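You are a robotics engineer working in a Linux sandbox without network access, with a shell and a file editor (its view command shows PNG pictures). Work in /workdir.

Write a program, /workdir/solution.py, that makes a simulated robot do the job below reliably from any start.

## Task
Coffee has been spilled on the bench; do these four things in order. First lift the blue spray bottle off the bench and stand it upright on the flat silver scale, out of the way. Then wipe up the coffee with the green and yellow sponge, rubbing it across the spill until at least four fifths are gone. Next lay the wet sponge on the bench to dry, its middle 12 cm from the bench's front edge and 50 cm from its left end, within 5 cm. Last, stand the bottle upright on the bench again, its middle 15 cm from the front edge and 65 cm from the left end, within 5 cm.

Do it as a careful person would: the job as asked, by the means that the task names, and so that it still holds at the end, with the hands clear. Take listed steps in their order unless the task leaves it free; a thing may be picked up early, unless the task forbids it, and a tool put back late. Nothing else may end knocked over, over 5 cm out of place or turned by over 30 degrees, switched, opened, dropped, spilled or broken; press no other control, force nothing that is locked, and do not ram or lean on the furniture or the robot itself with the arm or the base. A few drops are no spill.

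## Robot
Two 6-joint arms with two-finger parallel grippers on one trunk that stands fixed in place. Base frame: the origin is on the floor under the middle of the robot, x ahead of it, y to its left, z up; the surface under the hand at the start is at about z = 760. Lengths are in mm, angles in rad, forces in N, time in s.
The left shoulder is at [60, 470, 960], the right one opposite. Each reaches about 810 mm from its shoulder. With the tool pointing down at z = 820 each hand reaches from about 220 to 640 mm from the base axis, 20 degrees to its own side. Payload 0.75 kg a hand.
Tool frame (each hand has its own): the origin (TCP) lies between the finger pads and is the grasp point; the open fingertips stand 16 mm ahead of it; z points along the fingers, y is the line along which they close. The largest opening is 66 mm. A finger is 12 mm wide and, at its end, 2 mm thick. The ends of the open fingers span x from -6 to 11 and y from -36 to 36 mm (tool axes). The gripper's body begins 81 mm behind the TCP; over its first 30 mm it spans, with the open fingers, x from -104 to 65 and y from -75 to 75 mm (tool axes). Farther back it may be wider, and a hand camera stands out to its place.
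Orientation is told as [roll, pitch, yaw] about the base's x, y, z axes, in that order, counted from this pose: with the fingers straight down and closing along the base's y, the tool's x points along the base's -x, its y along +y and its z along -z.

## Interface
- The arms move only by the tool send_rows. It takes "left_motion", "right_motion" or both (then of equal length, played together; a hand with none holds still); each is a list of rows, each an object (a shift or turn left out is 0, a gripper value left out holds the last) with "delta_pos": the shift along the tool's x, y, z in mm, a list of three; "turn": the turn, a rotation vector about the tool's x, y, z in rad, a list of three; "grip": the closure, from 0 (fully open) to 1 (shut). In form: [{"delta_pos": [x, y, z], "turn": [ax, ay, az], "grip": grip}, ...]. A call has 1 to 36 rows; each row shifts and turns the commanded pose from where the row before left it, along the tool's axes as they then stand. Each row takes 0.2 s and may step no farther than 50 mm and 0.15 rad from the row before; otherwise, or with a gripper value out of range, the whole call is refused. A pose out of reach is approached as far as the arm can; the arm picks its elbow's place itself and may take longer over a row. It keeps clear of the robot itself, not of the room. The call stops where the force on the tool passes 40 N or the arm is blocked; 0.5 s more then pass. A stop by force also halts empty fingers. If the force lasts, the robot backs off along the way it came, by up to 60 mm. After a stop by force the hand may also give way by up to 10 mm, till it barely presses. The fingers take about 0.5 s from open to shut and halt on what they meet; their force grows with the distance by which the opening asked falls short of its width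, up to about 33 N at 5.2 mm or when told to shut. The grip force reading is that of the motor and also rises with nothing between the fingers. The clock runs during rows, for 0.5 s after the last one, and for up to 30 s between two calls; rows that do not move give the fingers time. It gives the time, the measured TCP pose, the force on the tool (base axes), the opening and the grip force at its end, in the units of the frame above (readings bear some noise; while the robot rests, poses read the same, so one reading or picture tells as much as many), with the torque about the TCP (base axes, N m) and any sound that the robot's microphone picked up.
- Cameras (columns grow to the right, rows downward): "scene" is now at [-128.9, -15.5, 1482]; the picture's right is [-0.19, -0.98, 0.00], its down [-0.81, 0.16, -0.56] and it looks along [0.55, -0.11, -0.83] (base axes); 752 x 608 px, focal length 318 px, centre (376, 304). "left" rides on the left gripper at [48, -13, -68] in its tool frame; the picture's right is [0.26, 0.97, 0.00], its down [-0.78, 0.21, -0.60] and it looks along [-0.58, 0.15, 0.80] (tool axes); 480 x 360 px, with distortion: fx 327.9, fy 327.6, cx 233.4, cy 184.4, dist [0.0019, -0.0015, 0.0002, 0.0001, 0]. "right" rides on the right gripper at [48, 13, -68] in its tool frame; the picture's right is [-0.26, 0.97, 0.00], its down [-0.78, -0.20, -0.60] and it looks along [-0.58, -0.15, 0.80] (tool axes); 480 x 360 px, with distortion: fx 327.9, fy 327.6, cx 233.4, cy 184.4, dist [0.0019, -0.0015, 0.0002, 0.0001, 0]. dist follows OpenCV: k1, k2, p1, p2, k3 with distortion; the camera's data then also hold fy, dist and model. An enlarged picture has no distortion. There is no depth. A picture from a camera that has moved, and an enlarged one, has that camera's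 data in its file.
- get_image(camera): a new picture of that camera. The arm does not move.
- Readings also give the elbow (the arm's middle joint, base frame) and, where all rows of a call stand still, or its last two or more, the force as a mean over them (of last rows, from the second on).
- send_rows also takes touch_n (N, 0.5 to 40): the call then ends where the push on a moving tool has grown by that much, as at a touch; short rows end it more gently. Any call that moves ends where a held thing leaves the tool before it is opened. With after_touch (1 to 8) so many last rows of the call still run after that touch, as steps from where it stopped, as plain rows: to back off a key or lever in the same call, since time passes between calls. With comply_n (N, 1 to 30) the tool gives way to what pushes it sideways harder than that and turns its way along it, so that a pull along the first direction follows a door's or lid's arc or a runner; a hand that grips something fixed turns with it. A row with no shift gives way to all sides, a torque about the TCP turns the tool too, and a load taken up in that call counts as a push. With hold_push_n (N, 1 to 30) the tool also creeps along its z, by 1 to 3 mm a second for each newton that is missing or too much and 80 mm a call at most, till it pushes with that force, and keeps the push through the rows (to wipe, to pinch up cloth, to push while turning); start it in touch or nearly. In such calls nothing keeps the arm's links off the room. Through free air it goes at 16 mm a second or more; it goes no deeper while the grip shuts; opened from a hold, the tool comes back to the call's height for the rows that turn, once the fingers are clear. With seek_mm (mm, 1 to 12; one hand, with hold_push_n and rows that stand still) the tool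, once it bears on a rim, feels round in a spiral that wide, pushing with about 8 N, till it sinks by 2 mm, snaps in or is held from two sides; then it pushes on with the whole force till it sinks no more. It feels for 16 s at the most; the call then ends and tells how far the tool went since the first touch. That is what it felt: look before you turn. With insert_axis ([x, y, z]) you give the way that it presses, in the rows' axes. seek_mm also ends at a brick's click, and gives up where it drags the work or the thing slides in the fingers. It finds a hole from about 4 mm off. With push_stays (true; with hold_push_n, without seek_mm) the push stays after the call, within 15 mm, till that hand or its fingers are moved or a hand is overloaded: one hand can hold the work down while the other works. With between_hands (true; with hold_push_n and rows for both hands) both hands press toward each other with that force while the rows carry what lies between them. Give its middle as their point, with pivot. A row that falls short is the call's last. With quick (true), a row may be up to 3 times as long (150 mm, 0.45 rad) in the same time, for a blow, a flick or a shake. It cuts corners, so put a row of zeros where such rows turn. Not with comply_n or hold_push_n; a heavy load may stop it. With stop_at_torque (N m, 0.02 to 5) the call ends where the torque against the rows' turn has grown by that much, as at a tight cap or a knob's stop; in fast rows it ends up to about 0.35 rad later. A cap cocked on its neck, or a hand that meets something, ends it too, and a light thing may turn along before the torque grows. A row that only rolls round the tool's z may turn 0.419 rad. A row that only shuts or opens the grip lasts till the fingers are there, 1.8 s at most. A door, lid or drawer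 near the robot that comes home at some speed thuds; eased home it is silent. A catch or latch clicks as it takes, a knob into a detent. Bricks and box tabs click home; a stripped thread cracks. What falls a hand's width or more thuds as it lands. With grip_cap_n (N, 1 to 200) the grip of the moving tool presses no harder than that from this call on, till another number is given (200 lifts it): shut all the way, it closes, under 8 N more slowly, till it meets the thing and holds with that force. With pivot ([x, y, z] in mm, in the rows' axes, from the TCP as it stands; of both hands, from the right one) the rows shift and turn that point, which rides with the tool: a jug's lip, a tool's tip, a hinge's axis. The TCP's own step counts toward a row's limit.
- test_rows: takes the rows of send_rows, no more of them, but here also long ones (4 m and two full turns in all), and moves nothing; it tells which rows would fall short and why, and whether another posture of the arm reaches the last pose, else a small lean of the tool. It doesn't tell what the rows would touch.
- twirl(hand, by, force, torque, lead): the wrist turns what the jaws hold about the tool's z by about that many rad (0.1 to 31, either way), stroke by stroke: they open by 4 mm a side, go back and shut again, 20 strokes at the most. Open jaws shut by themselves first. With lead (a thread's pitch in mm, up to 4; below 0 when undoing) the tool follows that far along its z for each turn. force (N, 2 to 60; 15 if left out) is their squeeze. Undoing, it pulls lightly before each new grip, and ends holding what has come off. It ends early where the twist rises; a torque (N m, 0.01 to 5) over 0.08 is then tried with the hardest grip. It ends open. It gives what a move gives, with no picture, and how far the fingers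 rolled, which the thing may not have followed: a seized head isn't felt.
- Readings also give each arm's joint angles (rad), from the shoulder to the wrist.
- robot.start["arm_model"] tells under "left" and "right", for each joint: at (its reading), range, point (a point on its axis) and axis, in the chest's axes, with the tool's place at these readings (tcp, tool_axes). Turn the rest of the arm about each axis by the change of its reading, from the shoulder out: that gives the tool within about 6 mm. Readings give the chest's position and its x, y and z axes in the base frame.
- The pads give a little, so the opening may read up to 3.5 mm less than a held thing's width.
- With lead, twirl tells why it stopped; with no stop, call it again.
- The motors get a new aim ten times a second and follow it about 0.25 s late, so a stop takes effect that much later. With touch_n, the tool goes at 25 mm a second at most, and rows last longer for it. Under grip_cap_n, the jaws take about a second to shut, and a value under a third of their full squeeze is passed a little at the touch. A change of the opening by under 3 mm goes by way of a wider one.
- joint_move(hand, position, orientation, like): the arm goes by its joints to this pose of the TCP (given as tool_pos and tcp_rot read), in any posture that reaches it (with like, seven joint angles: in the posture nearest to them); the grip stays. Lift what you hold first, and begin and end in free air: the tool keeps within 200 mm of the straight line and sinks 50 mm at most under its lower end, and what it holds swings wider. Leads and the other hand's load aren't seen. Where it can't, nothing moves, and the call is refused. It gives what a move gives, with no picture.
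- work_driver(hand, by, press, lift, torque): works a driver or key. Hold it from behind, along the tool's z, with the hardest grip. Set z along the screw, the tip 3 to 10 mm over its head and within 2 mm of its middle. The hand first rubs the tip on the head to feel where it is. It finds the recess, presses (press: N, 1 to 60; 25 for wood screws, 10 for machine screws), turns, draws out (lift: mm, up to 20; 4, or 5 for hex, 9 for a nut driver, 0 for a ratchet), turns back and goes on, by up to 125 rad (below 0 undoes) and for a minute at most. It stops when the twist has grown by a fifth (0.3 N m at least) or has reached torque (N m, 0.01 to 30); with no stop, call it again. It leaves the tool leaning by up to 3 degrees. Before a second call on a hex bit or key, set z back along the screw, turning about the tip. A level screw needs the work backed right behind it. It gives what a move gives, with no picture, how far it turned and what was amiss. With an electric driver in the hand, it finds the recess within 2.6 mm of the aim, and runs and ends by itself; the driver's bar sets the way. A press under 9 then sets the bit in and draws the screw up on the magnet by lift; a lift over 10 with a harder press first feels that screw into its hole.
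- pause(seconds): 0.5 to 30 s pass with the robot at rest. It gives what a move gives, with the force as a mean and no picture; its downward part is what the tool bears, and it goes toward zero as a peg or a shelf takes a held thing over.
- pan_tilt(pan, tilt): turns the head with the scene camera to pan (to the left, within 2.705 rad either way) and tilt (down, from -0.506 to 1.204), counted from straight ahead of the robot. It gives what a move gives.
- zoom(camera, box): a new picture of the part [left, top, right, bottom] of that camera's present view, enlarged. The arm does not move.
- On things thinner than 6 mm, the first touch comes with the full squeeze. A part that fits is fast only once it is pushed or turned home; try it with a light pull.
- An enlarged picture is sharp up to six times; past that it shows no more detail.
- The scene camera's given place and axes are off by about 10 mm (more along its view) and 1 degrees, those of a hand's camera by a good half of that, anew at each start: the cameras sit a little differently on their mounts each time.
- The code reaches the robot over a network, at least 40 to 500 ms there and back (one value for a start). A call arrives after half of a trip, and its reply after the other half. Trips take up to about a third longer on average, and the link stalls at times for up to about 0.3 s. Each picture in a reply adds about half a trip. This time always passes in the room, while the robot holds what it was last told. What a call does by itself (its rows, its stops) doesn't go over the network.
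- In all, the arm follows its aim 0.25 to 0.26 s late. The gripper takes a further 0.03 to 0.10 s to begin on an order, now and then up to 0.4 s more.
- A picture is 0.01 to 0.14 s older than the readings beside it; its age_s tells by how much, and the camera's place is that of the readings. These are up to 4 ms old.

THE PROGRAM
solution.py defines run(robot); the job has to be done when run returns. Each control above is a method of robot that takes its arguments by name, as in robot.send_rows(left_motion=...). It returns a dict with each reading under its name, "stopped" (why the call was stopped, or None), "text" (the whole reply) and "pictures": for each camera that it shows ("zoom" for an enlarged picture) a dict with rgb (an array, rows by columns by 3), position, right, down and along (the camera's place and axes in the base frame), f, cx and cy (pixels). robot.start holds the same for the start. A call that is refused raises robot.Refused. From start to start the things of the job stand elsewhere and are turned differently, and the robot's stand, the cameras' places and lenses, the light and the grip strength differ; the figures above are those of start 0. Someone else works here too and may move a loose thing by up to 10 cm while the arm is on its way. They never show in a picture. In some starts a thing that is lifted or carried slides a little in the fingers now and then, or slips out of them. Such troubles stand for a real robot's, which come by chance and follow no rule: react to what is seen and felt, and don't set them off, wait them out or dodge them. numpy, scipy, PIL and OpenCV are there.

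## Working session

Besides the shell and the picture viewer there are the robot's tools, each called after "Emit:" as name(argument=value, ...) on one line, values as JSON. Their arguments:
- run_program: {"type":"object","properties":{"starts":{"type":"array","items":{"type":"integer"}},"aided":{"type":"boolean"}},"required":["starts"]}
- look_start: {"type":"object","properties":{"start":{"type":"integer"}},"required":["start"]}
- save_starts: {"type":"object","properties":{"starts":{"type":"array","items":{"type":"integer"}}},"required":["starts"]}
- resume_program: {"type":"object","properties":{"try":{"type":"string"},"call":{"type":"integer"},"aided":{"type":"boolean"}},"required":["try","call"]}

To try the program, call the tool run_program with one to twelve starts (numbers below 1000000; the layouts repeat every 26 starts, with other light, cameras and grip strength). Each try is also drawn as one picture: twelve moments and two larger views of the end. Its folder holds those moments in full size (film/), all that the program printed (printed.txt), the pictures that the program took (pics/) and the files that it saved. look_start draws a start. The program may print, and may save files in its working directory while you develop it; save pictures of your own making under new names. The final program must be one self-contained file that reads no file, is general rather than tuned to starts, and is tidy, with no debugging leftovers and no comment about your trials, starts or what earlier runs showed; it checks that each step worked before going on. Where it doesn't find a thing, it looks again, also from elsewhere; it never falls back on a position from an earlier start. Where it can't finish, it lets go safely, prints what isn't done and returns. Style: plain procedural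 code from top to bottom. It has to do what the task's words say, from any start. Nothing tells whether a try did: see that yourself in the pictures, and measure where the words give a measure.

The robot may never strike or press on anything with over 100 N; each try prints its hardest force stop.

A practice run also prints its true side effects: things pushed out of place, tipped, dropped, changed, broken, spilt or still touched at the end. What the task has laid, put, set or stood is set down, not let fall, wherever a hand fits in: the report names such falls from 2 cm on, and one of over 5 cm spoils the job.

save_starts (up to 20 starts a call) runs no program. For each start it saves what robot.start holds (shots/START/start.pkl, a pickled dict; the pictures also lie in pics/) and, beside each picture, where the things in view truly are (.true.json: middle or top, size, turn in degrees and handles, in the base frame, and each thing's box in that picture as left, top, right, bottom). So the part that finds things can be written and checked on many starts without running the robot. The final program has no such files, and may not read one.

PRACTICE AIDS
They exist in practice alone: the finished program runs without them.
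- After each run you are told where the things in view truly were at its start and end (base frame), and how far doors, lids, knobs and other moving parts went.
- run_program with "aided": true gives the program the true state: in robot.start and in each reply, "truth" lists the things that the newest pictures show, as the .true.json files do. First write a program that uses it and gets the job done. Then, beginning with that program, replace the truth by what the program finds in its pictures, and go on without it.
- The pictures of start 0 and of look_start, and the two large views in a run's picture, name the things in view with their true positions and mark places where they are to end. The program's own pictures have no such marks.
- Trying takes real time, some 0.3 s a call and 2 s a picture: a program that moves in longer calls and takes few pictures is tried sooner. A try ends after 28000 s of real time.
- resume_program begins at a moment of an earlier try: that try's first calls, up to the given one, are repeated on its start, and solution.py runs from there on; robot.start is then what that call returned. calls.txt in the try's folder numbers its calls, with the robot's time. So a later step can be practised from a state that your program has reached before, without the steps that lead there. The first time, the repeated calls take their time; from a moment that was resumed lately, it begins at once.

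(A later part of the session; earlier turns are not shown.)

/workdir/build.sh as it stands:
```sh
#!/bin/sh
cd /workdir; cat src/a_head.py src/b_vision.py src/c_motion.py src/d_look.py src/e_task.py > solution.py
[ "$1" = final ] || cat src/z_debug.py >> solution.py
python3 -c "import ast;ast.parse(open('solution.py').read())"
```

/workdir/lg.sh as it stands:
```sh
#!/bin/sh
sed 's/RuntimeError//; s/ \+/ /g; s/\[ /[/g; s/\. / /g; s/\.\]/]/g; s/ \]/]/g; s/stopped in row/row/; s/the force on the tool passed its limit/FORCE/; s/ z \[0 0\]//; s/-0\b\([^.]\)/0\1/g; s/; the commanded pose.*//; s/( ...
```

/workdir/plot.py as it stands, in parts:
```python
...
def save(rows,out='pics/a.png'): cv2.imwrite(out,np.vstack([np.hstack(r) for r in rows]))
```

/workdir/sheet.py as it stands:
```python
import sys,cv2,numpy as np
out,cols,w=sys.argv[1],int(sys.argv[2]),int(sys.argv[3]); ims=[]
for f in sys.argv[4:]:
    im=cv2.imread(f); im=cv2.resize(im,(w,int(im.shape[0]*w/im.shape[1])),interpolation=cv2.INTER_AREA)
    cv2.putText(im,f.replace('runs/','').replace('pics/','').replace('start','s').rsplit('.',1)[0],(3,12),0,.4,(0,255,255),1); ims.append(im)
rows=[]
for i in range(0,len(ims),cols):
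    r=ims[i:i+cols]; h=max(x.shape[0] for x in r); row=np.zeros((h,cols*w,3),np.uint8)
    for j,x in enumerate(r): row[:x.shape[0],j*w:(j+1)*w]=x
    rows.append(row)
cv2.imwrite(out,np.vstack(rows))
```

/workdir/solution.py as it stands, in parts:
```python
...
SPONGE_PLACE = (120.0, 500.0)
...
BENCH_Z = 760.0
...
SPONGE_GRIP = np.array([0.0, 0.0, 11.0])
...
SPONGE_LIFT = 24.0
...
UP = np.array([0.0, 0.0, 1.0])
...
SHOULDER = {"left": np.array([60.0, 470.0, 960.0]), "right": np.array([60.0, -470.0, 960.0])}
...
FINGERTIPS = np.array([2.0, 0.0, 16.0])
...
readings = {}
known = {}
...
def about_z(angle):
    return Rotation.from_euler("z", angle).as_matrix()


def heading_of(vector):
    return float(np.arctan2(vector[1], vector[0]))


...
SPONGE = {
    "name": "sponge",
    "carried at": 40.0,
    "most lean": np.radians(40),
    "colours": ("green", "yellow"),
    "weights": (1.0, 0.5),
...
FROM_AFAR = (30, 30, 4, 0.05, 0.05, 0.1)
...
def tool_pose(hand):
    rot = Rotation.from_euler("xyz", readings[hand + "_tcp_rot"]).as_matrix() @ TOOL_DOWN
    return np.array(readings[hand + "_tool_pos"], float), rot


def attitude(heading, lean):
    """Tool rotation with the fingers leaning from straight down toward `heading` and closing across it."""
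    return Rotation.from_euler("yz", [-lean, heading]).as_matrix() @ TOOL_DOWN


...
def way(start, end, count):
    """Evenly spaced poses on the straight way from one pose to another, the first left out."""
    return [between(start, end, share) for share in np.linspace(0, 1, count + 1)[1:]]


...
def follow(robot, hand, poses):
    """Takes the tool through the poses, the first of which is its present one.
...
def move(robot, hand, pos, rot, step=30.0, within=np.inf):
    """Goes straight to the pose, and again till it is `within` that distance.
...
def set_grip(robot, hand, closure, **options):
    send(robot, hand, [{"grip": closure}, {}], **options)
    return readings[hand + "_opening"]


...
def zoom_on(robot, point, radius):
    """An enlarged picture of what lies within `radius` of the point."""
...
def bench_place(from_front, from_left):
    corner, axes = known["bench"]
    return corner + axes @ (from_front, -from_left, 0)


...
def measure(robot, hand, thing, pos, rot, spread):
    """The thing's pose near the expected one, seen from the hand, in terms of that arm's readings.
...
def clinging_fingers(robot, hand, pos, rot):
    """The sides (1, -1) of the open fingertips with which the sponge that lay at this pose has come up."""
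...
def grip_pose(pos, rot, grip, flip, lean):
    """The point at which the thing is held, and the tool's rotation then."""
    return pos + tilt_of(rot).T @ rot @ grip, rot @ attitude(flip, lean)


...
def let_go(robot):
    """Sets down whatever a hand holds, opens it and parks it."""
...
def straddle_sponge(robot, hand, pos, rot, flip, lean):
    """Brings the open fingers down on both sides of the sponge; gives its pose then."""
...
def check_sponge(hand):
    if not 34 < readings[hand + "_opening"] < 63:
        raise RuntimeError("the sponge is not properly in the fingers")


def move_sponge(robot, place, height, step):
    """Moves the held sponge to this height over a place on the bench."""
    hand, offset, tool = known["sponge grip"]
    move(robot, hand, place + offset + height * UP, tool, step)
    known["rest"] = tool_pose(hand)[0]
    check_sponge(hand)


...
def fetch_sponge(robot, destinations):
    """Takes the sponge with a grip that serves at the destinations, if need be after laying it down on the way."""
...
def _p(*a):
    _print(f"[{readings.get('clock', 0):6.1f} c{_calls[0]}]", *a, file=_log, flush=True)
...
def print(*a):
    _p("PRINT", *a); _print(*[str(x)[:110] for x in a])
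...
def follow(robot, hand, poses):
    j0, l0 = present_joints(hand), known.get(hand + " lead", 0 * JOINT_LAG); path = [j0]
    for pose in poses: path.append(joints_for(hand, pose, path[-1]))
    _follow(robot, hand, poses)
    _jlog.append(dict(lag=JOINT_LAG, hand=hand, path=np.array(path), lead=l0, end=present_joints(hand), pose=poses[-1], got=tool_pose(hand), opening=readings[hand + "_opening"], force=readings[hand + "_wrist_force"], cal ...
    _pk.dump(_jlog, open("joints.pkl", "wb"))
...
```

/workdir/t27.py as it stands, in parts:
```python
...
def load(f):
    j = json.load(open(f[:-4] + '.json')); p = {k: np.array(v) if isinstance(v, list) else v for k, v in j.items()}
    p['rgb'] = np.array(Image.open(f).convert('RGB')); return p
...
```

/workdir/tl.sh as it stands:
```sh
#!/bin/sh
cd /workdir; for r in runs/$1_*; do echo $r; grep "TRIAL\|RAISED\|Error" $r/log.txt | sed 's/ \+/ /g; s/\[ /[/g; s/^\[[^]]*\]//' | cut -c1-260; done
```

```bash
cd /workdir && for s in 2 49 54 56; do echo == $s; grep -h "clinging_fingers\|PRINT" runs/037_start$s/log.txt | sed 's/clinging_fingers -> //; s/ \+/ /g' | cut -c1-100; done
```

```text
== 2
[ 150.5 c73] () fit12 q [100. 0.] truth [345.0, 234.0, 776.0]
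[ 201.3 c97] () fit18 q [100. 0.] truth [360.0, 266.0, 776.0]
[ 251.5 c121] (1) fit24 q [99. 0.] truth [344.0, 301.0, 789.0]
[ 256.6 c124] (1) fit25 q [99. 0.] truth [344.0, 304.0, 789.0]
[ 261.9 c127] (1) fit26 q [99. 0.] truth [344.0, 304.0, 789.0]
[ 267.2 c130] (1) fit27 q [99. 0.] truth [345.0, 303.0, 790.0]
[ 272.2 c133] (1) fit28 q [99. 0.] truth [345.0, 304.0, 789.0]
[ 275.4 c134] PRINT trouble the sponge clings to the fingers
[ 279.9 c137] () fit29 q [99. 2.] truth [340.0, 331.0, 776.0]
[ 329.2 c161] () fit35 q [100. 0.] truth [359.0, 235.0, 776.0]
[ 380.2 c185] () fit41 q [100. 0.] truth [345.0, 266.0, 776.0]
[ 430.4 c209] () fit47 q [100. 0.] truth [360.0, 296.0, 776.0]
[ 478.1 c233] () fit53 q [100. 0.] truth [345.0, 235.0, 776.0]
[ 527.1 c257] () fit59 q [99. 0.] truth [355.0, 276.0, 776.0]
[ 536.7 c261] PRINT All four steps are done.
== 49
[ 205.2 c98] () fit18 q [99. 0.] truth [344.0, 133.0, 776.0]
[ 257.6 c122] (1) fit24 q [99. 0.] truth [364.0, 168.0, 786.0]
[ 262.6 c125] (1) fit25 q [99. 0.] truth [366.0, 169.0, 787.0]
[ 267.9 c128] (1) fit26 q [99. 0.] truth [366.0, 170.0, 787.0]
[ 272.7 c131] (1) fit27 q [99. 0.] truth [366.0, 170.0, 787.0]
[ 277.7 c134] (1) fit28 q [99. 0.] truth [367.0, 170.0, 787.0]
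[ 280.4 c135] PRINT trouble the sponge clings to the fingers
[ 284.9 c138] () fit29 q [99. 0.] truth [384.0, 180.0, 776.0]
[ 337.4 c162] () fit35 q [99. 0.] truth [348.0, 196.0, 776.0]
[ 389.1 c186] () fit41 q [100. 0.] truth [360.0, 133.0, 776.0]
[ 444.5 c210] (1) fit47 q [99. 0.] truth [348.0, 165.0, 791.0]
[ 449.6 c213] (1) fit48 q [99. 0.] truth [350.0, 166.0, 791.0]
[ 454.5 c216] () fit49 q [99. 0.] truth [357.0, 166.0, 776.0]
[ 504.9 c240] (1) fit55 q [99. 0.] truth [364.0, 198.0, 787.0]
[ 510.1 c243] (1) fit56 q [99. 0.] truth [367.0, 201.0, 787.0]
[ 514.9 c246] (1) fit57 q [99. 2.] truth [369.0, 200.0, 788.0]
[ 520.1 c249] (1) fit58 q [99. 1.] truth [369.0, 199.0, 787.0]
[ 525.2 c252] (1) fit59 q [99. 0.] truth [369.0, 199.0, 787.0]
[ 528.2 c253] PRINT trouble the sponge clings to the fingers
[ 532.8 c256] () fit60 q [99. 0.] truth [381.0, 216.0, 776.0]
[ 583.2 c280] () fit66 q [100. 0.] truth [346.0, 133.0, 776.0]
[ 638.1 c304] () fit72 q [100. 0.] truth [361.0, 165.0, 776.0]
[ 648.9 c308] PRINT All four steps are done.
== 54
[ 118.2 c71] (1) fit12 q [99. 0.] truth [336.0, 250.0, 791.0]
[ 122.0 c74] (1) fit13 q [99. 0.] truth [339.0, 252.0, 791.0]
[ 126.1 c77] (1) fit14 q [99. 0.] truth [337.0, 251.0, 792.0]
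[ 130.1 c80] (1) fit15 q [99. 0.] truth [340.0, 253.0, 791.0]
[ 134.2 c83] (1) fit16 q [99. 0.] truth [337.0, 251.0, 792.0]
[ 136.3 c84] PRINT trouble the sponge clings to the fingers
[ 140.1 c87] (1) fit17 q [99. 0.] truth [338.0, 266.0, 817.0]
[ 144.1 c90] (1) fit18 q [99. 0.] truth [337.0, 264.0, 817.0]
[ 148.0 c93] (1) fit19 q [99. 0.] truth [337.0, 265.0, 817.0]
[ 151.9 c96] (1) fit20 q [99. 0.] truth [337.0, 266.0, 816.0]
[ 155.9 c99] (1) fit21 q [99. 0.] truth [338.0, 267.0, 816.0]
[ 158.0 c100] PRINT While letting go: the sponge clings to the fingers
[ 196.2 c124] () fit27 q [100. 0.] truth [355.0, 277.0, 776.0]
[ 237.2 c148] () fit33 q [100. 0.] truth [342.0, 307.0, 776.0]
[ 277.3 c172] () fit39 q [100. 0.] truth [355.0, 246.0, 776.0]
[ 318.8 c196] () fit45 q [100. 0.] truth [340.0, 278.0, 776.0]
[ 360.6 c221] (1) fit51 q [99. 0.] truth [351.0, 311.0, 787.0]
[ 364.5 c224] (1) fit52 q [99. 0.] truth [353.0, 314.0, 788.0]
[ 368.3 c227] (1) fit53 q [99. 0.] truth [353.0, 315.0, 788.0]
[ 372.0 c230] (1) fit54 q [99. 0.] truth [353.0, 315.0, 788.0]
[ 375.8 c233] (1) fit55 q [99. 0.] truth [352.0, 314.0, 788.0]
[ 377.8 c234] PRINT trouble the sponge clings to the fingers
[ 381.6 c237] (1) fit56 q [99. 0.] truth [354.0, 328.0, 814.0]
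[ 385.4 c240] (1) fit57 q [99. 0.] truth [354.0, 330.0, 813.0]
[ 389.2 c243] (1) fit58 q [99. 0.] truth [353.0, 330.0, 812.0]
[ 393.1 c246] (1) fit59 q [99. 0.] truth [354.0, 328.0, 814.0]
[ 397.1 c249] (1) fit60 q [99. 0.] truth [354.0, 330.0, 813.0]
[ 399.3 c250] PRINT While letting go: the sponge clings to the fingers
[ 436.9 c274] () fit66 q [99. 0.] truth [345.0, 257.0, 776.0]
[ 475.7 c298] () fit72 q [100. 0.] truth [355.0, 278.0, 776.0]
[ 483.1 c302] PRINT All four steps are done.
== 56
[ 127.4 c68] (1) fit12 q [98. 87.] truth [338.0, 158.0, 789.0]
[ 132.8 c71] (1) fit13 q [98. 89.] truth [339.0, 160.0, 789.0]
[ 137.2 c74] (1) fit14 q [98. 88.] truth [339.0, 159.0, 789.0]
[ 141.7 c77] () fit15 q [100. 0.] truth [342.0, 164.0, 776.0]
[ 186.9 c101] (1) fit21 q [99. 55.] truth [357.0, 188.0, 786.0]
[ 191.4 c104] (1) fit22 q [99. 50.] truth [359.0, 190.0, 785.0]
[ 195.6 c107] (1) fit23 q [99. 52.] truth [360.0, 193.0, 785.0]
[ 199.6 c110] (1) fit24 q [99. 54.] truth [361.0, 190.0, 786.0]
[ 204.0 c113] (1) fit25 q [99. 51.] truth [360.0, 191.0, 785.0]
[ 206.5 c114] PRINT trouble the sponge clings to the fingers
[ 210.5 c117] () fit26 q [99. 16.] truth [375.0, 208.0, 776.0]
[ 255.0 c141] () fit32 q [100. 0.] truth [339.0, 214.0, 776.0]
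[ 299.5 c165] () fit38 q [100. 0.] truth [359.0, 160.0, 776.0]
[ 344.7 c189] (1) fit44 q [99. 51.] truth [343.0, 187.0, 787.0]
[ 349.4 c192] (1) fit45 q [99. 47.] truth [344.0, 189.0, 786.0]
[ 354.1 c195] (1) fit46 q [99. 50.] truth [345.0, 188.0, 786.0]
[ 358.6 c198] (1) fit47 q [99. 49.] truth [346.0, 188.0, 786.0]
[ 363.0 c201] (1) fit48 q [99. 48.] truth [346.0, 188.0, 786.0]
[ 365.5 c202] PRINT trouble the sponge clings to the fingers
[ 369.6 c205] () fit49 q [99. 0.] truth [359.0, 207.0, 776.0]
[ 413.7 c229] () fit55 q [99. 2.] truth [362.0, 218.0, 776.0]
[ 457.2 c253] (1) fit61 q [99. 66.] truth [344.0, 159.0, 787.0]
[ 461.4 c256] (1) fit62 q [99. 64.] truth [346.0, 160.0, 787.0]
[ 465.7 c259] () fit63 q [99. 7.] truth [350.0, 165.0, 776.0]
[ 509.9 c283] (1) fit69 q [99. 30.] truth [354.0, 187.0, 787.0]
[ 513.9 c286] (1) fit70 q [99. 25.] truth [355.0, 189.0, 786.0]
[ 518.2 c289] (1) fit71 q [99. 30.] truth [356.0, 189.0, 786.0]
[ 522.1 c292] (1) fit72 q [99. 26.] truth [356.0, 189.0, 786.0]
[ 526.5 c295] (1) fit73 q [99. 23.] truth [357.0, 189.0, 786.0]
[ 528.8 c296] PRINT trouble the sponge clings to the fingers
[ 532.8 c299] (1) fit74 q [99. 33.] truth [364.0, 199.0, 811.0]
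[ 537.1 c302] (1) fit75 q [99. 29.] truth [365.0, 199.0, 811.0]
[ 541.4 c305] (1) fit76 q [99. 30.] truth [364.0, 199.0, 811.0]
[ 545.9 c308] (1) fit77 q [99. 30.] truth [364.0, 199.0, 810.0]
[ 550.4 c311] (1) fit78 q [99. 33.] truth [364.0, 198.0, 810.0]
[ 552.8 c312] PRINT While letting go: the sponge clings to the fingers
[ 561.3 c316] PRINT All four steps are done.
```

```bash
cd /workdir && ./lg.sh 037_start54 | sed -n '/c5[0-9]\]/,/c73\]/p' | cut -c1-150 | tail -32; ls runs/037_start54/pics | head -40 | tr '\n' ' '; python3 sheet.py /tmp/s.png 3 480 runs/037_start54/fit_09.jpg runs/037_start54/fit_10.jpg runs/037_start54/fit_11.jpg runs/037_start54/fit_12.jpg runs/037_start54/fit_17.jpg runs/037_start56/fit_74.jpg
```

```text
[84.9 c51] measure -> ([349.7 213.2 760.6], <yaw 1.2 z [-0.3 0.2]>) d [1.3 2.4 1.5] in tool [1 0.7 1.5] fit10 q [100 0] err [0.7 4.2 0.6]
[86.6 c52] move l at [351.2 212.1 788.2] err [-0.4 -1.2 0.6] rot 0.2 w 389 F [-9 9 6] op 65.9
[88.8 c53] set_grip -> 50.00 [353.4 211.9 788.3] 4.6
[90.5 c54] move l at [353.1 213 812.6] err [-0.3 1.1 0.3] rot 0.5 w 392 F [1 0 -9] op 48.6
[92.5 c55] move l at [350 105.3 810.3] err [-0.8 0.9 -2] rot 0.3 w 468 F [-11 14 2] op 48.6
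[94.5 c56] move l at [351.3 104.2 787] err [0.5 -0.2 1.7] rot 0.3 w 466 F [2 -3 7] op 49.0
[96.7 c57] move l at [285.7 104.7 786.8] err [2.9 0.3 1.5] rot 0.3 w 427 F [10 -13 -3] op 49.0
[98.9 c58] move l at [344.8 97.1 784.5] err [-6 -2.6 -0.8] rot 0.7 w 469 F [-13 13 6] op 49.0
[101.0 c59] move l at [289.7 96.7 785.9] err [6.9 1.7 0.6] rot 1.0 w 436 F [10 -14 -2] op 49.0
[103.0 c60] move l at [344.7 93.3 784.8] err [-6.1 -1.7 -0.5] rot 0.7 w 472 F [-13 12 6] op 49.0
[105.0 c61] move l at [289.5 101.6 785.6] err [6.7 1.9 0.3] rot 0.6 w 432 F [11 -14 -2] op 49.0
[106.2 c62] move l at [309.3 97.4 784.1] err [-7.5 -2.3 -1.2] rot 0.5 w 448 F [-12 13 7] op 49.0
[107.8 c63] move l at [320.1 102.6 807.6] err [3.3 2.9 -4.7] rot 0.4 w 452 F [-2 2 -9] op 48.6
[110.6 c64] move l at [344.3 271 814.9] err [-1.7 -2 2.6] rot 0.8 w 348 F [10 -9 -6] op 48.6
[110.6 c65] coffee_left -> <0 mean 0> 
[111.7 c66] move l at [346.3 254.9 810.7] err [0.3 1.9 -1.6] rot 0.3 w 361 F [-10 9 1] op 48.6
[111.7 c67] sight -> ([329.2 272.5 778.3], <yaw 0.5>) d [3 1.4 -0.1] fit11 q [96 95] err [-14.8 21.5 -2.7]
[113.8 c68] move l at [343.5 250.8 788.3] err [0.5 -0.8 1] rot 0.2 w 358 F [2 -1 7] op 49.0
[115.4 c69] set_grip -> 65.90 [343.7 250.5 788.1] 0.1
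[118.2 c70] move l at [343.5 249.6 830.5] err [-0.2 -0.9 0.4] rot 0.1 w 363 F [-2 2 -10] op 65.9
[118.2 c71] clinging_fingers -> (1) fit12 q [99 0] truth [336.0, 250.0, 791.0]
[120.2 c72] move l at [342.5 263.8 813.9] err [-1.1 -0.7 0] rot 0.4 w 352 F [2 -3 6] op 65.9
[122.0 c73] move l at [344.5 251.3 830.4] err [0.8 0.8 0.3] rot 0.3 w 364 F [-1 2 -9] op 65.9
000_left.json 000_left.png 000_right.json 000_right.png 000_scene.json 000_scene.png 007_scene.json 007_scene.png 008_scene.json 008_scene.png 009_scene.json 009_scene.png 010_zoom.json 010_zoom.png 012_left.json 012_left.png 016_left.json 016_left.png 021_zoom.json 021_zoom.png 024_zoom.json 024_zoom.png 027_scene.json 027_scene.png 028_zoom.json 028_zoom.png 042_scene.json 042_scene.png 043_scene.json 043_scene.png 044_zoom.json 044_zoom.png 045_scene.json 045_scene.png 046_zoom.json 046_zoom.png 047_zoom.json 047_zoom.png 048_scene.json 048_scene.png 
```

View /tmp/s.png

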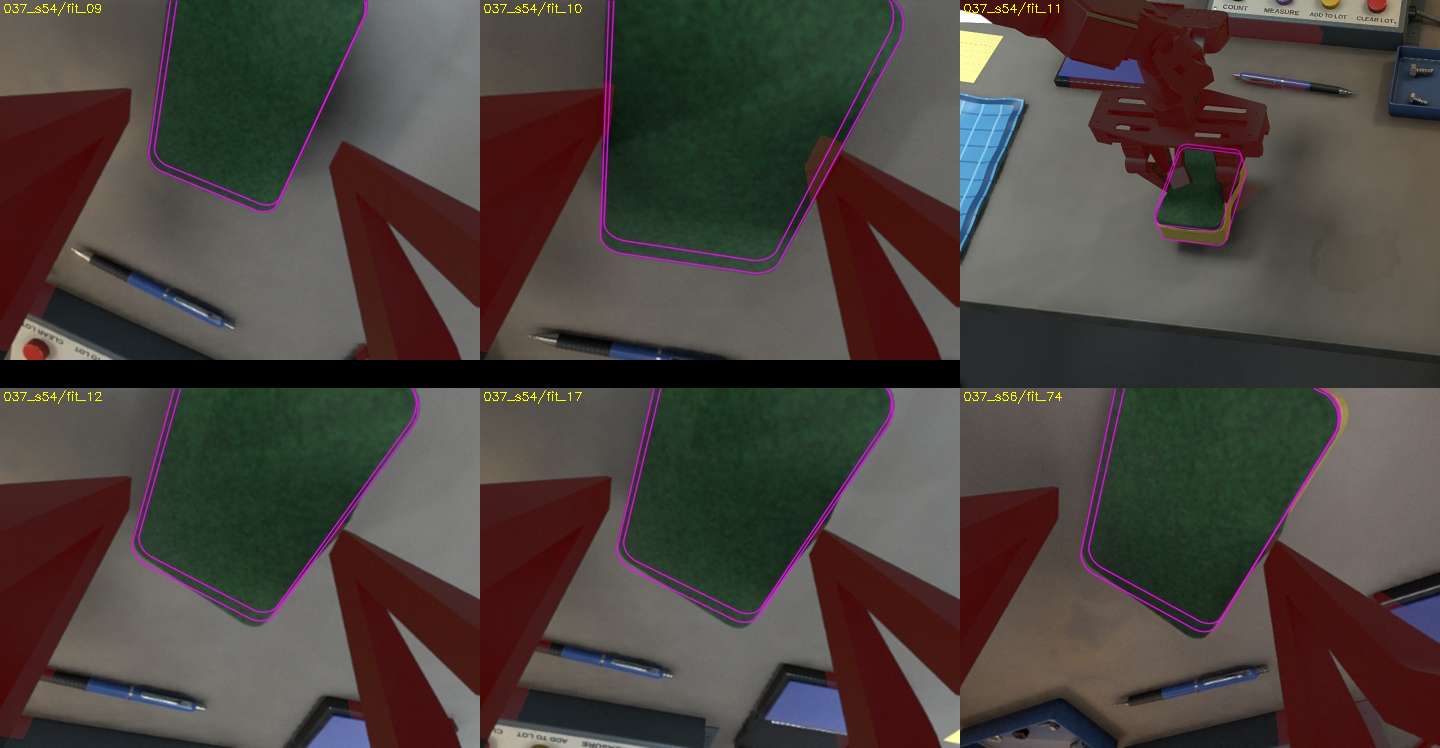

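```bash
cd /workdir && cat x.sh; ls exp | head -30; sed -n 60,75p runs/037_start54/calls.txt | cut -c1-150
./build.sh final; cat >> solution.py <<'E'

from PIL import Image
def run(robot):
    readings.update(robot.pause(seconds=0.5)); known.clear()
    import pickle
    known.update(arms=pickle.load(open("/workdir/shots/100/start.pkl","rb"))["arm_model"] if "arm_model" not in robot.start else robot.start["arm_model"], biases=[np.zeros(3)])
    hand = "left"
    pos, rot = tool_pose(hand)
    known["scene"] = robot.get_image(camera="scene")["pictures"]["scene"]
    Image.fromarray(zoom_on(robot, pos - 25 * UP, 70)["rgb"]).save("a0.png")
    Image.fromarray(robot.zoom(camera="left", box=[280, 80, 440, 200])["pictures"]["zoom"]["rgb"]).save("a1.png")
    move(robot, hand, pos + 45 * UP, rot, 6.0)
    Image.fromarray(zoom_on(robot, pos + 20 * UP, 70)["rgb"]).save("a2.png")
    Image.fromarray(robot.zoom(camera="left", box=[280, 80, 440, 200])["pictures"]["zoom"]["rgb"]).save("a3.png")
    r = attitude(0.0, np.radians(50))
    move(robot, hand, pos + 150 * UP + (60, -150, 0), about_z(np.radians(-20)) @ rot, 6.0)
    Image.fromarray(zoom_on(robot, tool_pose(hand)[0] - 25 * UP, 70)["rgb"]).save("a4.png")
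    move(robot, hand, pos + 150 * UP + (60, -150, 0), about_z(np.radians(-100)) @ rot, 6.0)
    Image.fromarray(zoom_on(robot, tool_pose(hand)[0] - 25 * UP, 70)["rgb"]).save("a5.png")
E
```

```text
#!/bin/sh
cd /workdir; cat src/a_head.py src/b_vision.py src/c_motion.py src/d_look.py src/e_task.py "$@" src/z_debug.py > solution.py
e1.py
e10.py
e11.py
e12.py
e12d.py
e2.py
e3.py
e4.py
e5.py
e6.py
e7.py
e8.py
e9.py
st.py
60 103.0 s send_rows
61 105.0 s send_rows
62 106.2 s send_rows
63 107.8 s send_rows
64 110.6 s send_rows
65 110.6 s zoom
66 111.7 s send_rows
67 111.8 s zoom
68 113.8 s send_rows
69 115.4 s send_rows
70 118.2 s send_rows
71 118.3 s get_image
72 120.2 s send_rows
73 122.0 s send_rows
74 122.1 s get_image
75 124.3 s send_rows
```

Emit:
resume_program(try="037_start54", call=71, aided=true)

```text
start 54: the program ran to its end; ended at 147 s after 13 calls; force stops 0; side effects: sponge was dropped, not set down; bench sponge was let fall 15 cm into its place; picture: runs/038_start54/film.png
truly, at the start (base frame, mm): glass cleaner bottle middle [440.0, 117.0, 872.0], turned -71.0 degrees; flat digital scale pan top [378.0, -100.0, 778.0], turned -90.0 degrees; bench sponge middle [348.0, 229.0, 776.0]; bench front top [410.0, -250.0, 760.0], turned -90.0 degrees; glass cleaner bottle trigger middle [430.0, 146.0, 940.0], turned to -0.0 degrees (shut 0.0, open 20.0); flat digital scale middle [360.0, -100.0, 769.0], turned -90.0 degrees; flat digital scale tare button middle [274.0, -155.0, 779.0], slid to -0.0 (shut 0.0, open 2.0); black hex nut middle [520.0, 17.0, 767.0], turned -70.0 degrees; undersize washer middle [519.0, -22.0, 765.0], turned -90.0 degrees; thin hex bolt middle [516.0, 58.0, 768.0], turned -12.0 degrees;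 blue goods tray middle [540.0, 20.0, 771.0], turned -90.0 degrees; large washer middle [560.0, -20.0, 765.0], turned -90.0 degrees; long hex bolt middle [560.0, 60.0, 769.0], turned 10.0 degrees; ink pad middle [528.0, 410.0, 767.0], turned -90.0 degrees; blue dust cloth middle [350.0, 589.0, 764.0], its own corners [[234.0, 693.0, 764.0], [245.0, 476.0, 763.0], [463.0, 487.0, 767.0], [453.0, 702.0, 765.0]], 100% lying open; clear lot key middle [625.0, 119.0, 804.0], slid to -0.0 (shut 0.0, open 4.0)
truly, at the end (base frame, mm): glass cleaner bottle middle [375.0, -96.0, 890.0], turned -74.0 degrees; bench sponge middle [431.0, 151.0, 776.0]; bench front top [410.0, -250.0, 760.0], turned -90.0 degrees; glass cleaner bottle trigger middle [366.0, -66.0, 958.0], turned to -0.0 degrees (shut 0.0, open 20.0); thin hex bolt middle [516.0, 58.0, 768.0], turned -12.0 degrees; black hex nut middle [520.0, 17.0, 767.0], turned -70.0 degrees; long hex bolt middle [560.0, 60.0, 769.0], turned 10.0 degrees; blue goods tray middle [540.0, 20.0, 771.0], turned -90.0 degrees; pen middle [525.0, 200.0, 765.0], turned -94.0 degrees; undersize washer middle [519.0, -22.0, 765.0], turned -90.0 degrees; clear lot key middle [625.0, 119.0, 804.0], slid to -0.0 (shut 0.0, open 4.0); flat digital scale middle [360.0, -100.0, 769.0], turned -90.0 degrees; large washer middle [560.0, -20.0, 765.0], turned -90.0 degrees; measure key middle [625.0, 227.0, 804.0], slid to -0.0 (shut 0.0, open 4.0); top lamp switch middle [675.0, 192.0, 832.0], turned to 22.0 degrees (shut -22.0, open 22.0); count key middle [625.0, 281.0, 804.0], slid to -0.0 (shut 0.0, open 4.0)
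truly, parts that move: glass cleaner bottle trigger turns from 0 (shut) to 20 (open) degrees: -0 at the start, -0 to -0 on the way, -0 at the end; flat digital scale tare button slides from 0 (shut) to 2 (open) mm: -0 at the start, -0 to -0 on the way, -0 at the end; clear lot key slides from 0 (shut) to 4 (open) mm: -0 at the start, -0 to -0 on the way, -0 at the end; ink pad lid turns from 0 (shut) to 182 (open) degrees: 182 at the start, 182 to 182 on the way, 182 at the end; count key slides from 0 (shut) to 4 (open) mm: -0 at the start, -0 to -0 on the way, -0 at the end; measure key slides from 0 (shut) to 4 (open) mm: -0 at the start, -0 to -0 on the way, -0 at the end; main switch turns from -22 (shut) to 22 (open) degrees: 22 at the start, 22 to 22 on the way, 22 at the end; field knob turns from -35 (shut) to 35 (open) degrees: -35 at the start, -35 to -35 on the way, -35 at the end
```

```bash
cd /workdir && python3 sheet.py /tmp/s.png 3 560 runs/038_start54/a[0-5].png
```

```text
(no output)
```

View /tmp/s.png

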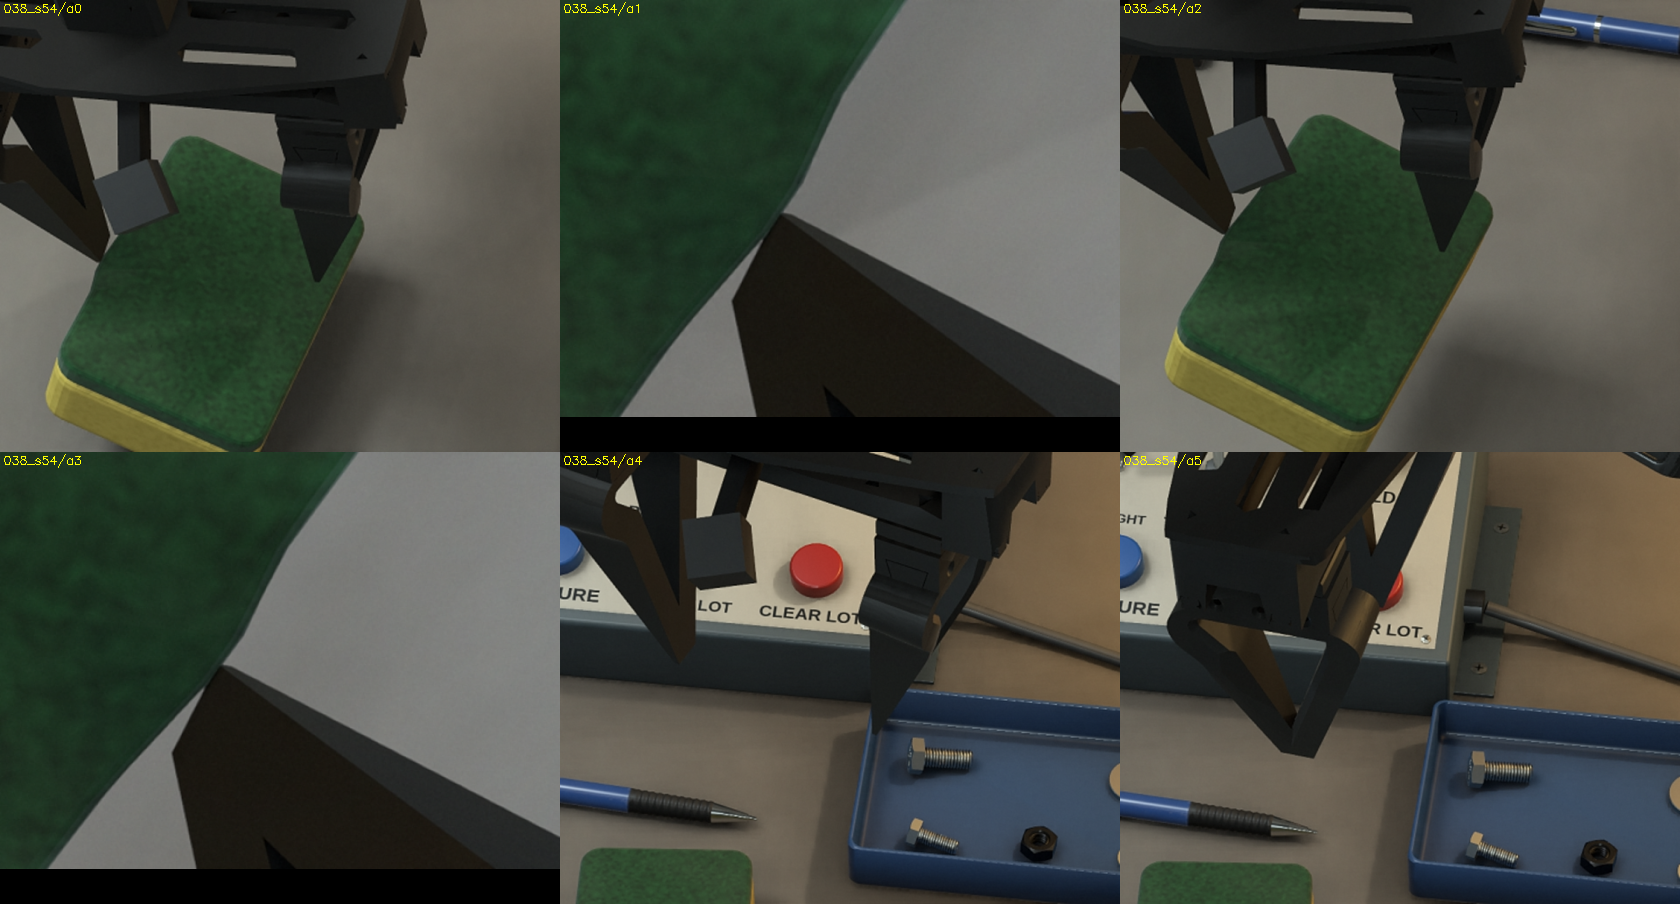

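```bash
cd /workdir && cat > exp/rel.py <<'E'

import random
def _sp(robot, hand):
    robot.get_image(camera=hand)
    return np.array(_truth["bench sponge"]["centre"])

def _stagepose(tips, tool, side, roll, shift, height):
    across = side * tool[:, 1]
    rot = Rotation.from_rotvec(roll * np.cross(UP, across)).as_matrix() @ tool
    return tips + shift * across + height * UP - rot @ FINGERTIPS, rot

def _through(robot, hand, poses, step=3.0):
    path = [tool_pose(hand)]
    for p in poses:
        n = int(max(np.linalg.norm(p[0] - path[-1][0]) / step, Rotation.from_matrix(p[1].T @ path[-1][1]).magnitude() / 0.04, 1)) + 1
        path += way(path[-1], p, n)
    follow(robot, hand, path)

def _release(robot, hand, kind, low, tool):
    tips = low + tool @ FINGERTIPS
    side = np.sign(tool[:, 1] @ (SHOULDER[hand] - tips))
    ahead = about_z(heading_of(tool[:, 1]) - np.pi / 2)[:, 0]
    if kind == "up":
        move(robot, hand, low + 42 * UP, tool, 6.0)
    elif kind == "fast":
        move(robot, hand, low + 42 * UP, tool, 40.0)
    elif kind == "roll":
        _through(robot, hand, [_stagepose(tips, tool, side, *s) for s in ((0, -2, 8), (0.3, -12, 20), (0.3, 2, 20), (0.3, 2, 50))])
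    elif kind == "lean":
        rot = tool @ Rotation.from_euler("y", -0.6).as_matrix()
        if (rot[:, 2] @ ahead) < 0: rot = tool @ Rotation.from_euler("y", 0.6).as_matrix()
        _through(robot, hand, [(tips + 5 * UP - rot @ FINGERTIPS, rot), (tips + 45 * UP - rot @ FINGERTIPS, rot)], 4.0)
    elif kind == "slide":
        _through(robot, hand, [(low + 4 * UP, tool), (low + 4 * UP - 66 * ahead, tool), (low + 42 * UP - 66 * ahead, tool)], 5.0)

KINDS = ["up", "roll", "lean", "slide", "fast"]
def _cycle(robot):
    hand, offset, tool = known["sponge grip"]
    flip, lean = 0.0, 0.0
    for i in range(30):
        kind = KINDS[i % len(KINDS)]
        place = bench_place(SPONGE_PLACE[0] + 20 + 10 * (i % 2), SPONGE_PLACE[1] - 12 * (i % 7))
        try:
            if "sponge grip" not in known:
                fetch_sponge(robot, [place])
            hand = known["sponge grip"][0]
            move_sponge(robot, place, SPONGE_LIFT, 25.0)
            move_sponge(robot, place, -1, 6.0)
            _, offset, worktool = known.pop("sponge grip"); known.pop("rest")
            set_grip(robot, hand, 0.0)
            low, tool = tool_pose(hand)
            before = _sp(robot, hand)
            _release(robot, hand, kind, low, tool)
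            after = _sp(robot, hand)
            _p("RESULT", kind, "cling" if after[2] > 779 else "free", after - before, "lean", round(np.degrees(np.arccos(-tool[2, 2]))))
            for k in range(6):
                if after[2] <= 779: break
                lying = low + tool @ FINGERTIPS - 14 * UP, about_z(heading_of(tool[:, 1]) - np.pi / 2)
                here, turned = tool_pose(hand)
                sides = clinging_fingers(robot, hand, np.r_[(lying[0] + after - before)[:2], lying[0][2]], lying[1])
                side = sides[0] if sides else 1
                tips = np.r_[(here + turned @ FINGERTIPS)[:2], (low + tool @ FINGERTIPS)[2]]
                _through(robot, hand, [_stagepose(tips, tool, side, *s) for s in ((0.4, 0, 42), (0.4, 0, 17), (0.4, 14, 17), (0.4, 14, 50))])
                after = _sp(robot, hand)
                _p("RECOVER", sides, "cling" if after[2] > 779 else "free", after - before)
            if after[2] > 779: return True
            pos = after - 16 * UP + low + tool @ FINGERTIPS - 11 * UP - (before - 16 * UP)
            rot = about_z(heading_of(tool[:, 1]) - np.pi / 2)
            tips, t2 = grip_pose(pos, rot, SPONGE_GRIP, 0.0, 0.0)
            move(robot, hand, tips + t2 @ (25, 0, -110), t2, 25.0)
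            pos, rot = measure(robot, hand, SPONGE, pos, rot, FROM_AFAR)
            pos, rot = straddle_sponge(robot, hand, pos, rot, 0.0, 0.0)
            set_grip(robot, hand, 1.0, grip_cap_n=7)
            held, t3 = tool_pose(hand)
            known["rest"] = held
            known["sponge grip"] = hand, np.r_[offset[:2], held[2] - BENCH_Z], about_z(-heading_of(rot[:, 0])) @ t3
            move(robot, hand, held + SPONGE_LIFT * UP, t3, 12.0)
            check_sponge(hand)
        except RuntimeError as e:
            print("trouble", e); let_go(robot)
    let_go(robot)
    return True
STEPS = STEPS[:3] + (("cycle", _cycle),)
E
./build.sh; cat exp/rel.py >> solution.py
```

```text
(no output)
```

Emit:
run_program(starts=[49,54,56], aided=true)

```text
start 49: the program ran to its end; ended at 477 s after 225 calls; force stops 0; side effects: sponge is still touched; picture: runs/039_start49/film.png
truly, at the start (base frame, mm): glass cleaner bottle middle [430.0, -7.0, 872.0], turned -58.0 degrees; flat digital scale pan top [378.0, -200.0, 778.0], turned -90.0 degrees; bench sponge middle [383.0, 290.0, 776.0]; bench front top [410.0, -350.0, 760.0], turned -90.0 degrees; glass cleaner bottle trigger middle [413.0, 19.0, 940.0], turned to -0.0 degrees (shut 0.0, open 20.0); flat digital scale middle [360.0, -200.0, 769.0], turned -90.0 degrees; flat digital scale tare button middle [274.0, -255.0, 779.0], slid to -0.0 (shut 0.0, open 2.0); undersize washer middle [519.0, -122.0, 765.0], turned -90.0 degrees; black hex nut middle [520.0, -83.0, 767.0], turned -70.0 degrees; thin hex bolt middle [516.0, -42.0, 768.0], turned -12.0 degrees; blue goods tray middle [540.0, -80.0, 771.0], turned -90.0 degrees; ink pad middle [528.0, 310.0, 767.0], turned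 -90.0 degrees; large washer middle [560.0, -120.0, 765.0], turned -90.0 degrees; long hex bolt middle [560.0, -40.0, 769.0], turned 10.0 degrees; pen middle [525.0, 100.0, 765.0], turned -94.0 degrees; count key middle [625.0, 181.0, 804.0], slid to -0.0 (shut 0.0, open 4.0)
truly, at the end (base frame, mm): glass cleaner bottle middle [369.0, -192.0, 890.0], turned -91.0 degrees; bench sponge middle [376.0, 309.0, 815.0]; bench front top [410.0, -350.0, 760.0], turned -90.0 degrees; ink pad middle [528.0, 310.0, 767.0], turned -90.0 degrees; blue dust cloth middle [350.0, 489.0, 764.0], its own corners [[234.0, 593.0, 764.0], [245.0, 376.0, 763.0], [463.0, 387.0, 767.0], [453.0, 602.0, 765.0]], 100% lying open; ink pad lid middle [602.0, 310.0, 765.0], turned to 182.0 degrees (shut 0.0, open 182.0); old yellow lot card middle [528.0, 520.0, 760.0], its own corners [[493.0, 585.0, 760.0], [487.0, 459.0, 760.0], [563.0, 455.0, 760.0], [569.0, 581.0, 760.0]], 100% lying open; pen middle [525.0, 100.0, 765.0], turned -94.0 degrees; count key middle [625.0, 181.0, 804.0], slid to -0.0 (shut 0.0, open 4.0); white lot card middle [620.0, 480.0, 760.0], turned -86.0 degrees; measure key middle [625.0, 127.0, 804.0], slid to -0.0 (shut 0.0, open 4.0); rig console cord middle [695.0, 321.0, 780.0]; main switch middle [675.0, 184.0, 832.0], turned to 22.0 degrees (shut -22.0, open 22.0); add to lot key middle [625.0, 73.0, 804.0], slid to -0.0 (shut 0.0, open 4.0); glass cleaner bottle trigger middle [369.0, -161.0, 958.0], turned to -0.0 degrees (shut 0.0, open 20.0); rig console plug middle [750.0, 370.0, 812.0], turned -90.0 degrees
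truly, parts that move: glass cleaner bottle trigger turns from 0 (shut) to 20 (open) degrees: -0 at the start, -0 to -0 on the way, -0 at the end; flat digital scale tare button slides from 0 (shut) to 2 (open) mm: -0 at the start, -0 to -0 on the way, -0 at the end; count key slides from 0 (shut) to 4 (open) mm: -0 at the start, -0 to -0 on the way, -0 at the end; ink pad lid turns from 0 (shut) to 182 (open) degrees: 182 at the start, 182 to 182 on the way, 182 at the end; add to lot key slides from 0 (shut) to 4 (open) mm: -0 at the start, -0 to -0 on the way, -0 at the end; clear lot key slides from 0 (shut) to 4 (open) mm: -0 at the start, -0 to -0 on the way, -0 at the end; measure key slides from 0 (shut) to 4 (open) mm: -0 at the start, -0 to -0 on the way, -0 at the end; top lamp switch turns from -22 (shut) to 22 (open) degrees: 22 at the start, 22 to 22 on the way, 22 at the end
All four steps are done.

start 54: the program ran to its end; ended at 198 s after 110 calls; force stops 0; side effects: sponge is still touched; picture: runs/039_start54/film.png
truly, at the start (base frame, mm): glass cleaner bottle middle [440.0, 117.0, 872.0], turned -71.0 degrees; flat digital scale pan top [378.0, -100.0, 778.0], turned -90.0 degrees; bench sponge middle [348.0, 229.0, 776.0]; bench front top [410.0, -250.0, 760.0], turned -90.0 degrees; glass cleaner bottle trigger middle [430.0, 146.0, 940.0], turned to -0.0 degrees (shut 0.0, open 20.0); flat digital scale middle [360.0, -100.0, 769.0], turned -90.0 degrees; flat digital scale tare button middle [274.0, -155.0, 779.0], slid to -0.0 (shut 0.0, open 2.0); black hex nut middle [520.0, 17.0, 767.0], turned -70.0 degrees; undersize washer middle [519.0, -22.0, 765.0], turned -90.0 degrees; thin hex bolt middle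 [516.0, 58.0, 768.0], turned -12.0 degrees; blue goods tray middle [540.0, 20.0, 771.0], turned -90.0 degrees; large washer middle [560.0, -20.0, 765.0], turned -90.0 degrees; long hex bolt middle [560.0, 60.0, 769.0], turned 10.0 degrees; ink pad middle [528.0, 410.0, 767.0], turned -90.0 degrees; blue dust cloth middle [350.0, 589.0, 764.0], its own corners [[234.0, 693.0, 764.0], [245.0, 476.0, 763.0], [463.0, 487.0, 767.0], [453.0, 702.0, 765.0]], 100% lying open; clear lot key middle [625.0, 119.0, 804.0], slid to -0.0 (shut 0.0, open 4.0)
truly, at the end (base frame, mm): glass cleaner bottle middle [376.0, -98.0, 890.0], turned -75.0 degrees; flat digital scale pan top [378.0, -100.0, 778.0], turned -90.0 degrees; bench sponge middle [378.0, 358.0, 814.0]; bench front top [410.0, -250.0, 760.0], turned -90.0 degrees; ink pad middle [528.0, 410.0, 767.0], turned -90.0 degrees; pen middle [525.0, 200.0, 765.0], turned -94.0 degrees; blue dust cloth middle [350.0, 589.0, 764.0], its own corners [[234.0, 693.0, 764.0], [245.0, 476.0, 763.0], [463.0, 487.0, 767.0], [453.0, 702.0, 765.0]], 100% lying open; ink pad lid middle [602.0, 410.0, 765.0], turned to 182.0 degrees (shut 0.0, open 182.0); count key middle [625.0, 281.0, 804.0], slid to -0.0 (shut 0.0, open 4.0); measure key middle [625.0, 227.0, 804.0], slid to -0.0 (shut 0.0, open 4.0); old yellow lot card middle [528.0, 620.0, 760.0], its own corners [[493.0, 685.0, 760.0], [487.0, 559.0, 760.0], [563.0, 555.0, 760.0], [569.0, 681.0, 760.0]], 100% lying open; add to lot key middle [625.0, 173.0, 804.0], slid to -0.0 (shut 0.0, open 4.0); back light switch middle [675.0, 238.0, 832.0], turned to 22.0 degrees (shut -22.0, open 22.0); rig console cord middle [695.0, 421.0, 780.0]; white lot card middle [620.0, 580.0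, 760.0], turned -86.0 degrees; clear lot key middle [625.0, 119.0, 804.0], slid to -0.0 (shut 0.0, open 4.0)
truly, parts that move: glass cleaner bottle trigger turns from 0 (shut) to 20 (open) degrees: -0 at the start, -0 to -0 on the way, -0 at the end; flat digital scale tare button slides from 0 (shut) to 2 (open) mm: -0 at the start, -0 to -0 on the way, -0 at the end; clear lot key slides from 0 (shut) to 4 (open) mm: -0 at the start, -0 to -0 on the way, -0 at the end; ink pad lid turns from 0 (shut) to 182 (open) degrees: 182 at the start, 182 to 182 on the way, 182 at the end; count key slides from 0 (shut) to 4 (open) mm: -0 at the start, -0 to -0 on the way, -0 at the end; measure key slides from 0 (shut) to 4 (open) mm: -0 at the start, -0 to -0 on the way, -0 at the end; back light switch turns from -22 (shut) to 22 (open) degrees: 22 at the start, 22 to 22 on the way, 22 at the end; top lamp switch turns from -22 (shut) to 22 (open) degrees: 22 at the start, 22 to 22 on the way, 22 at the end
All four steps are done.

start 56: the program ran to its end; ended at 381 s after 198 calls; force stops 0; side effects: sponge is still touched; picture: runs/039_start56/film.png
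truly, at the start (base frame, mm): glass cleaner bottle middle [424.0, -16.0, 872.0], turned -170.0 degrees; flat digital scale pan top [378.0, -200.0, 778.0], turned -90.0 degrees; bench sponge middle [409.0, 288.0, 776.0]; bench front top [410.0, -350.0, 760.0], turned -90.0 degrees; glass cleaner bottle trigger middle [455.0, -10.0, 940.0], turned to -0.0 degrees (shut 0.0, open 20.0); flat digital scale middle [360.0, -200.0, 769.0], turned -90.0 degrees; flat digital scale tare button middle [274.0, -255.0, 779.0], slid to -0.0 (shut 0.0, open 2.0); black hex nut middle [520.0, -83.0, 767.0], turned -70.0 degrees; thin hex bolt middle [516.0, -42.0, 768.0], turned -12.0 degrees; undersize washer middle [519.0, -122.0, 765.0], turned -90.0 degrees; blue goods tray middle [540.0, -80.0, 771.0], turned -90.0 degrees; long hex bolt middle [560.0, -40.0, 769.0], turned 10.0 degrees; large washer middle [560.0, -120.0, 765.0], turned -90.0 degrees; pen middle [525.0, 100.0, 765.0], turned -94.0 degrees; clear lot key middle [625.0, 19.0, 804.0], slid to -0.0 (shut 0.0, open 4.0); grey console cable middle [635.0, -134.0, 765.0]
truly, at the end (base frame, mm): glass cleaner bottle middle [376.0, -180.0, 890.0], turned -162.0 degrees; bench sponge middle [370.0, 313.0, 813.0]; bench front top [410.0, -350.0, 760.0], turned -90.0 degrees; ink pad middle [528.0, 310.0, 767.0], turned -90.0 degrees; blue dust cloth middle [350.0, 489.0, 764.0], its own corners [[234.0, 593.0, 764.0], [245.0, 376.0, 763.0], [463.0, 387.0, 767.0], [453.0, 602.0, 765.0]], 100% lying open; ink pad lid middle [602.0, 310.0, 765.0], turned to 182.0 degrees (shut 0.0, open 182.0); old yellow lot card middle [528.0, 520.0, 760.0], its own corners [[493.0, 585.0, 760.0], [487.0, 459.0, 760.0], [563.0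, 455.0, 760.0], [569.0, 581.0, 760.0]], 100% lying open; pen middle [525.0, 100.0, 765.0], turned -94.0 degrees; count key middle [625.0, 181.0, 804.0], slid to -0.0 (shut 0.0, open 4.0); white lot card middle [620.0, 480.0, 760.0], turned -86.0 degrees; measure key middle [625.0, 127.0, 804.0], slid to -0.0 (shut 0.0, open 4.0); rig console cord middle [695.0, 321.0, 780.0]; main switch middle [675.0, 184.0, 832.0], turned to 22.0 degrees (shut -22.0, open 22.0); add to lot key middle [625.0, 73.0, 804.0], slid to -0.0 (shut 0.0, open 4.0); glass cleaner bottle trigger middle [405.0, -171.0, 958.0], turned to -0.0 degrees (shut 0.0, open 20.0); flat digital scale tare button middle [274.0, -255.0, 779.0], slid to -0.0 (shut 0.0, open 2.0)
truly, parts that move: glass cleaner bottle trigger turns from 0 (shut) to 20 (open) degrees: -0 at the start, -0 to -0 on the way, -0 at the end; flat digital scale tare button slides from 0 (shut) to 2 (open) mm: -0 at the start, -0 to -0 on the way, -0 at the end; clear lot key slides from 0 (shut) to 4 (open) mm: -0 at the start, -0 to -0 on the way, -0 at the end; ink pad lid turns from 0 (shut) to 182 (open) degrees: 182 at the start, 182 to 182 on the way, 182 at the end; add to lot key slides from 0 (shut) to 4 (open) mm: -0 at the start, -0 to -0 on the way, -0 at the end; measure key slides from 0 (shut) to 4 (open) mm: -0 at the start, -0 to -0 on the way, -0 at the end; field knob turns from -35 (shut) to 35 (open) degrees: -35 at the start, -35 to -35 on the way, -35 at the end; top lamp switch turns from -22 (shut) to 22 (open) degrees: 22 at the start, 22 to 22 on the way, 22 at the end
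All four steps are done.
```

```bash
cd /workdir; for s in 49 54 56; do echo == $s; grep -h "RESULT\|RECOVER\|PRINT\|Trace" runs/039_start$s/log.txt | sed 's/^\[[^]]*\] //; s/ \+/ /g; s/RESULT //; s/\. / /g; s/\.\]/]/' | cut -c1-70 | tr '\n' ';'; echo; done
```

```text
== 49
up free [0 0 0] lean 10;roll free [ 1 -12 0] lean 1;lean free [1 8 0] lean 1;slide free [-1 0 0] lean 2;fast cling [ 3 4 15] lean 2;RECOVER [1] free [1 9 0];up free [5 9 0] lean 1;roll cling [ 1 -2 36] lean 2;RECOVER [1, -1] cling [ 2 10 40];RECOVER [1, -1] cling [ 3 27 38];RECOVER [1, -1] cling [ 3 41 39];RECOVER [1, -1] cling [ 5 57 38];RECOVER [1, -1] cling [ 4 72 40];RECOVER [1, -1] cling [ 5 87 39];PRINT All four steps are done.;
== 54
up cling [-2 4 15] lean 0;RECOVER [1] free [-5 10 0];roll cling [ 0 4 38] lean 0;RECOVER [1, -1] cling [ 2 19 38];RECOVER [1, -1] cling [ 3 34 39];RECOVER [1, -1] cling [ 4 50 38];RECOVER [1, -1] cling [ 4 65 38];RECOVER [1, -1] cling [ 5 80 38];RECOVER [1, -1] cling [ 5 95 38];PRINT All four steps are done.;
== 56
up free [-1 1 0] lean 17;roll cling [ 6 -11 25] lean 1;RECOVER [-1] free [ 13 -38 0];lean free [ 0 11 0] lean 1;slide free [-2 0 0] lean 2;fast cling [-1 5 11] lean 1;RECOVER [1] free [-2 10 0];up free [-5 9 0] lean 1;roll cling [ 3 0 36] lean 1;RECOVER [1, -1] cling [ 6 14 37];RECOVER [1, -1] cling [ 6 29 37];RECOVER [1, -1] cling [ 7 44 37];RECOVER [1, -1] cling [ 7 59 37];RECOVER [1, -1] cling [ 8 73 37];RECOVER [1, -1] cling [ 8 88 37];PRINT All four steps are done.;
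```

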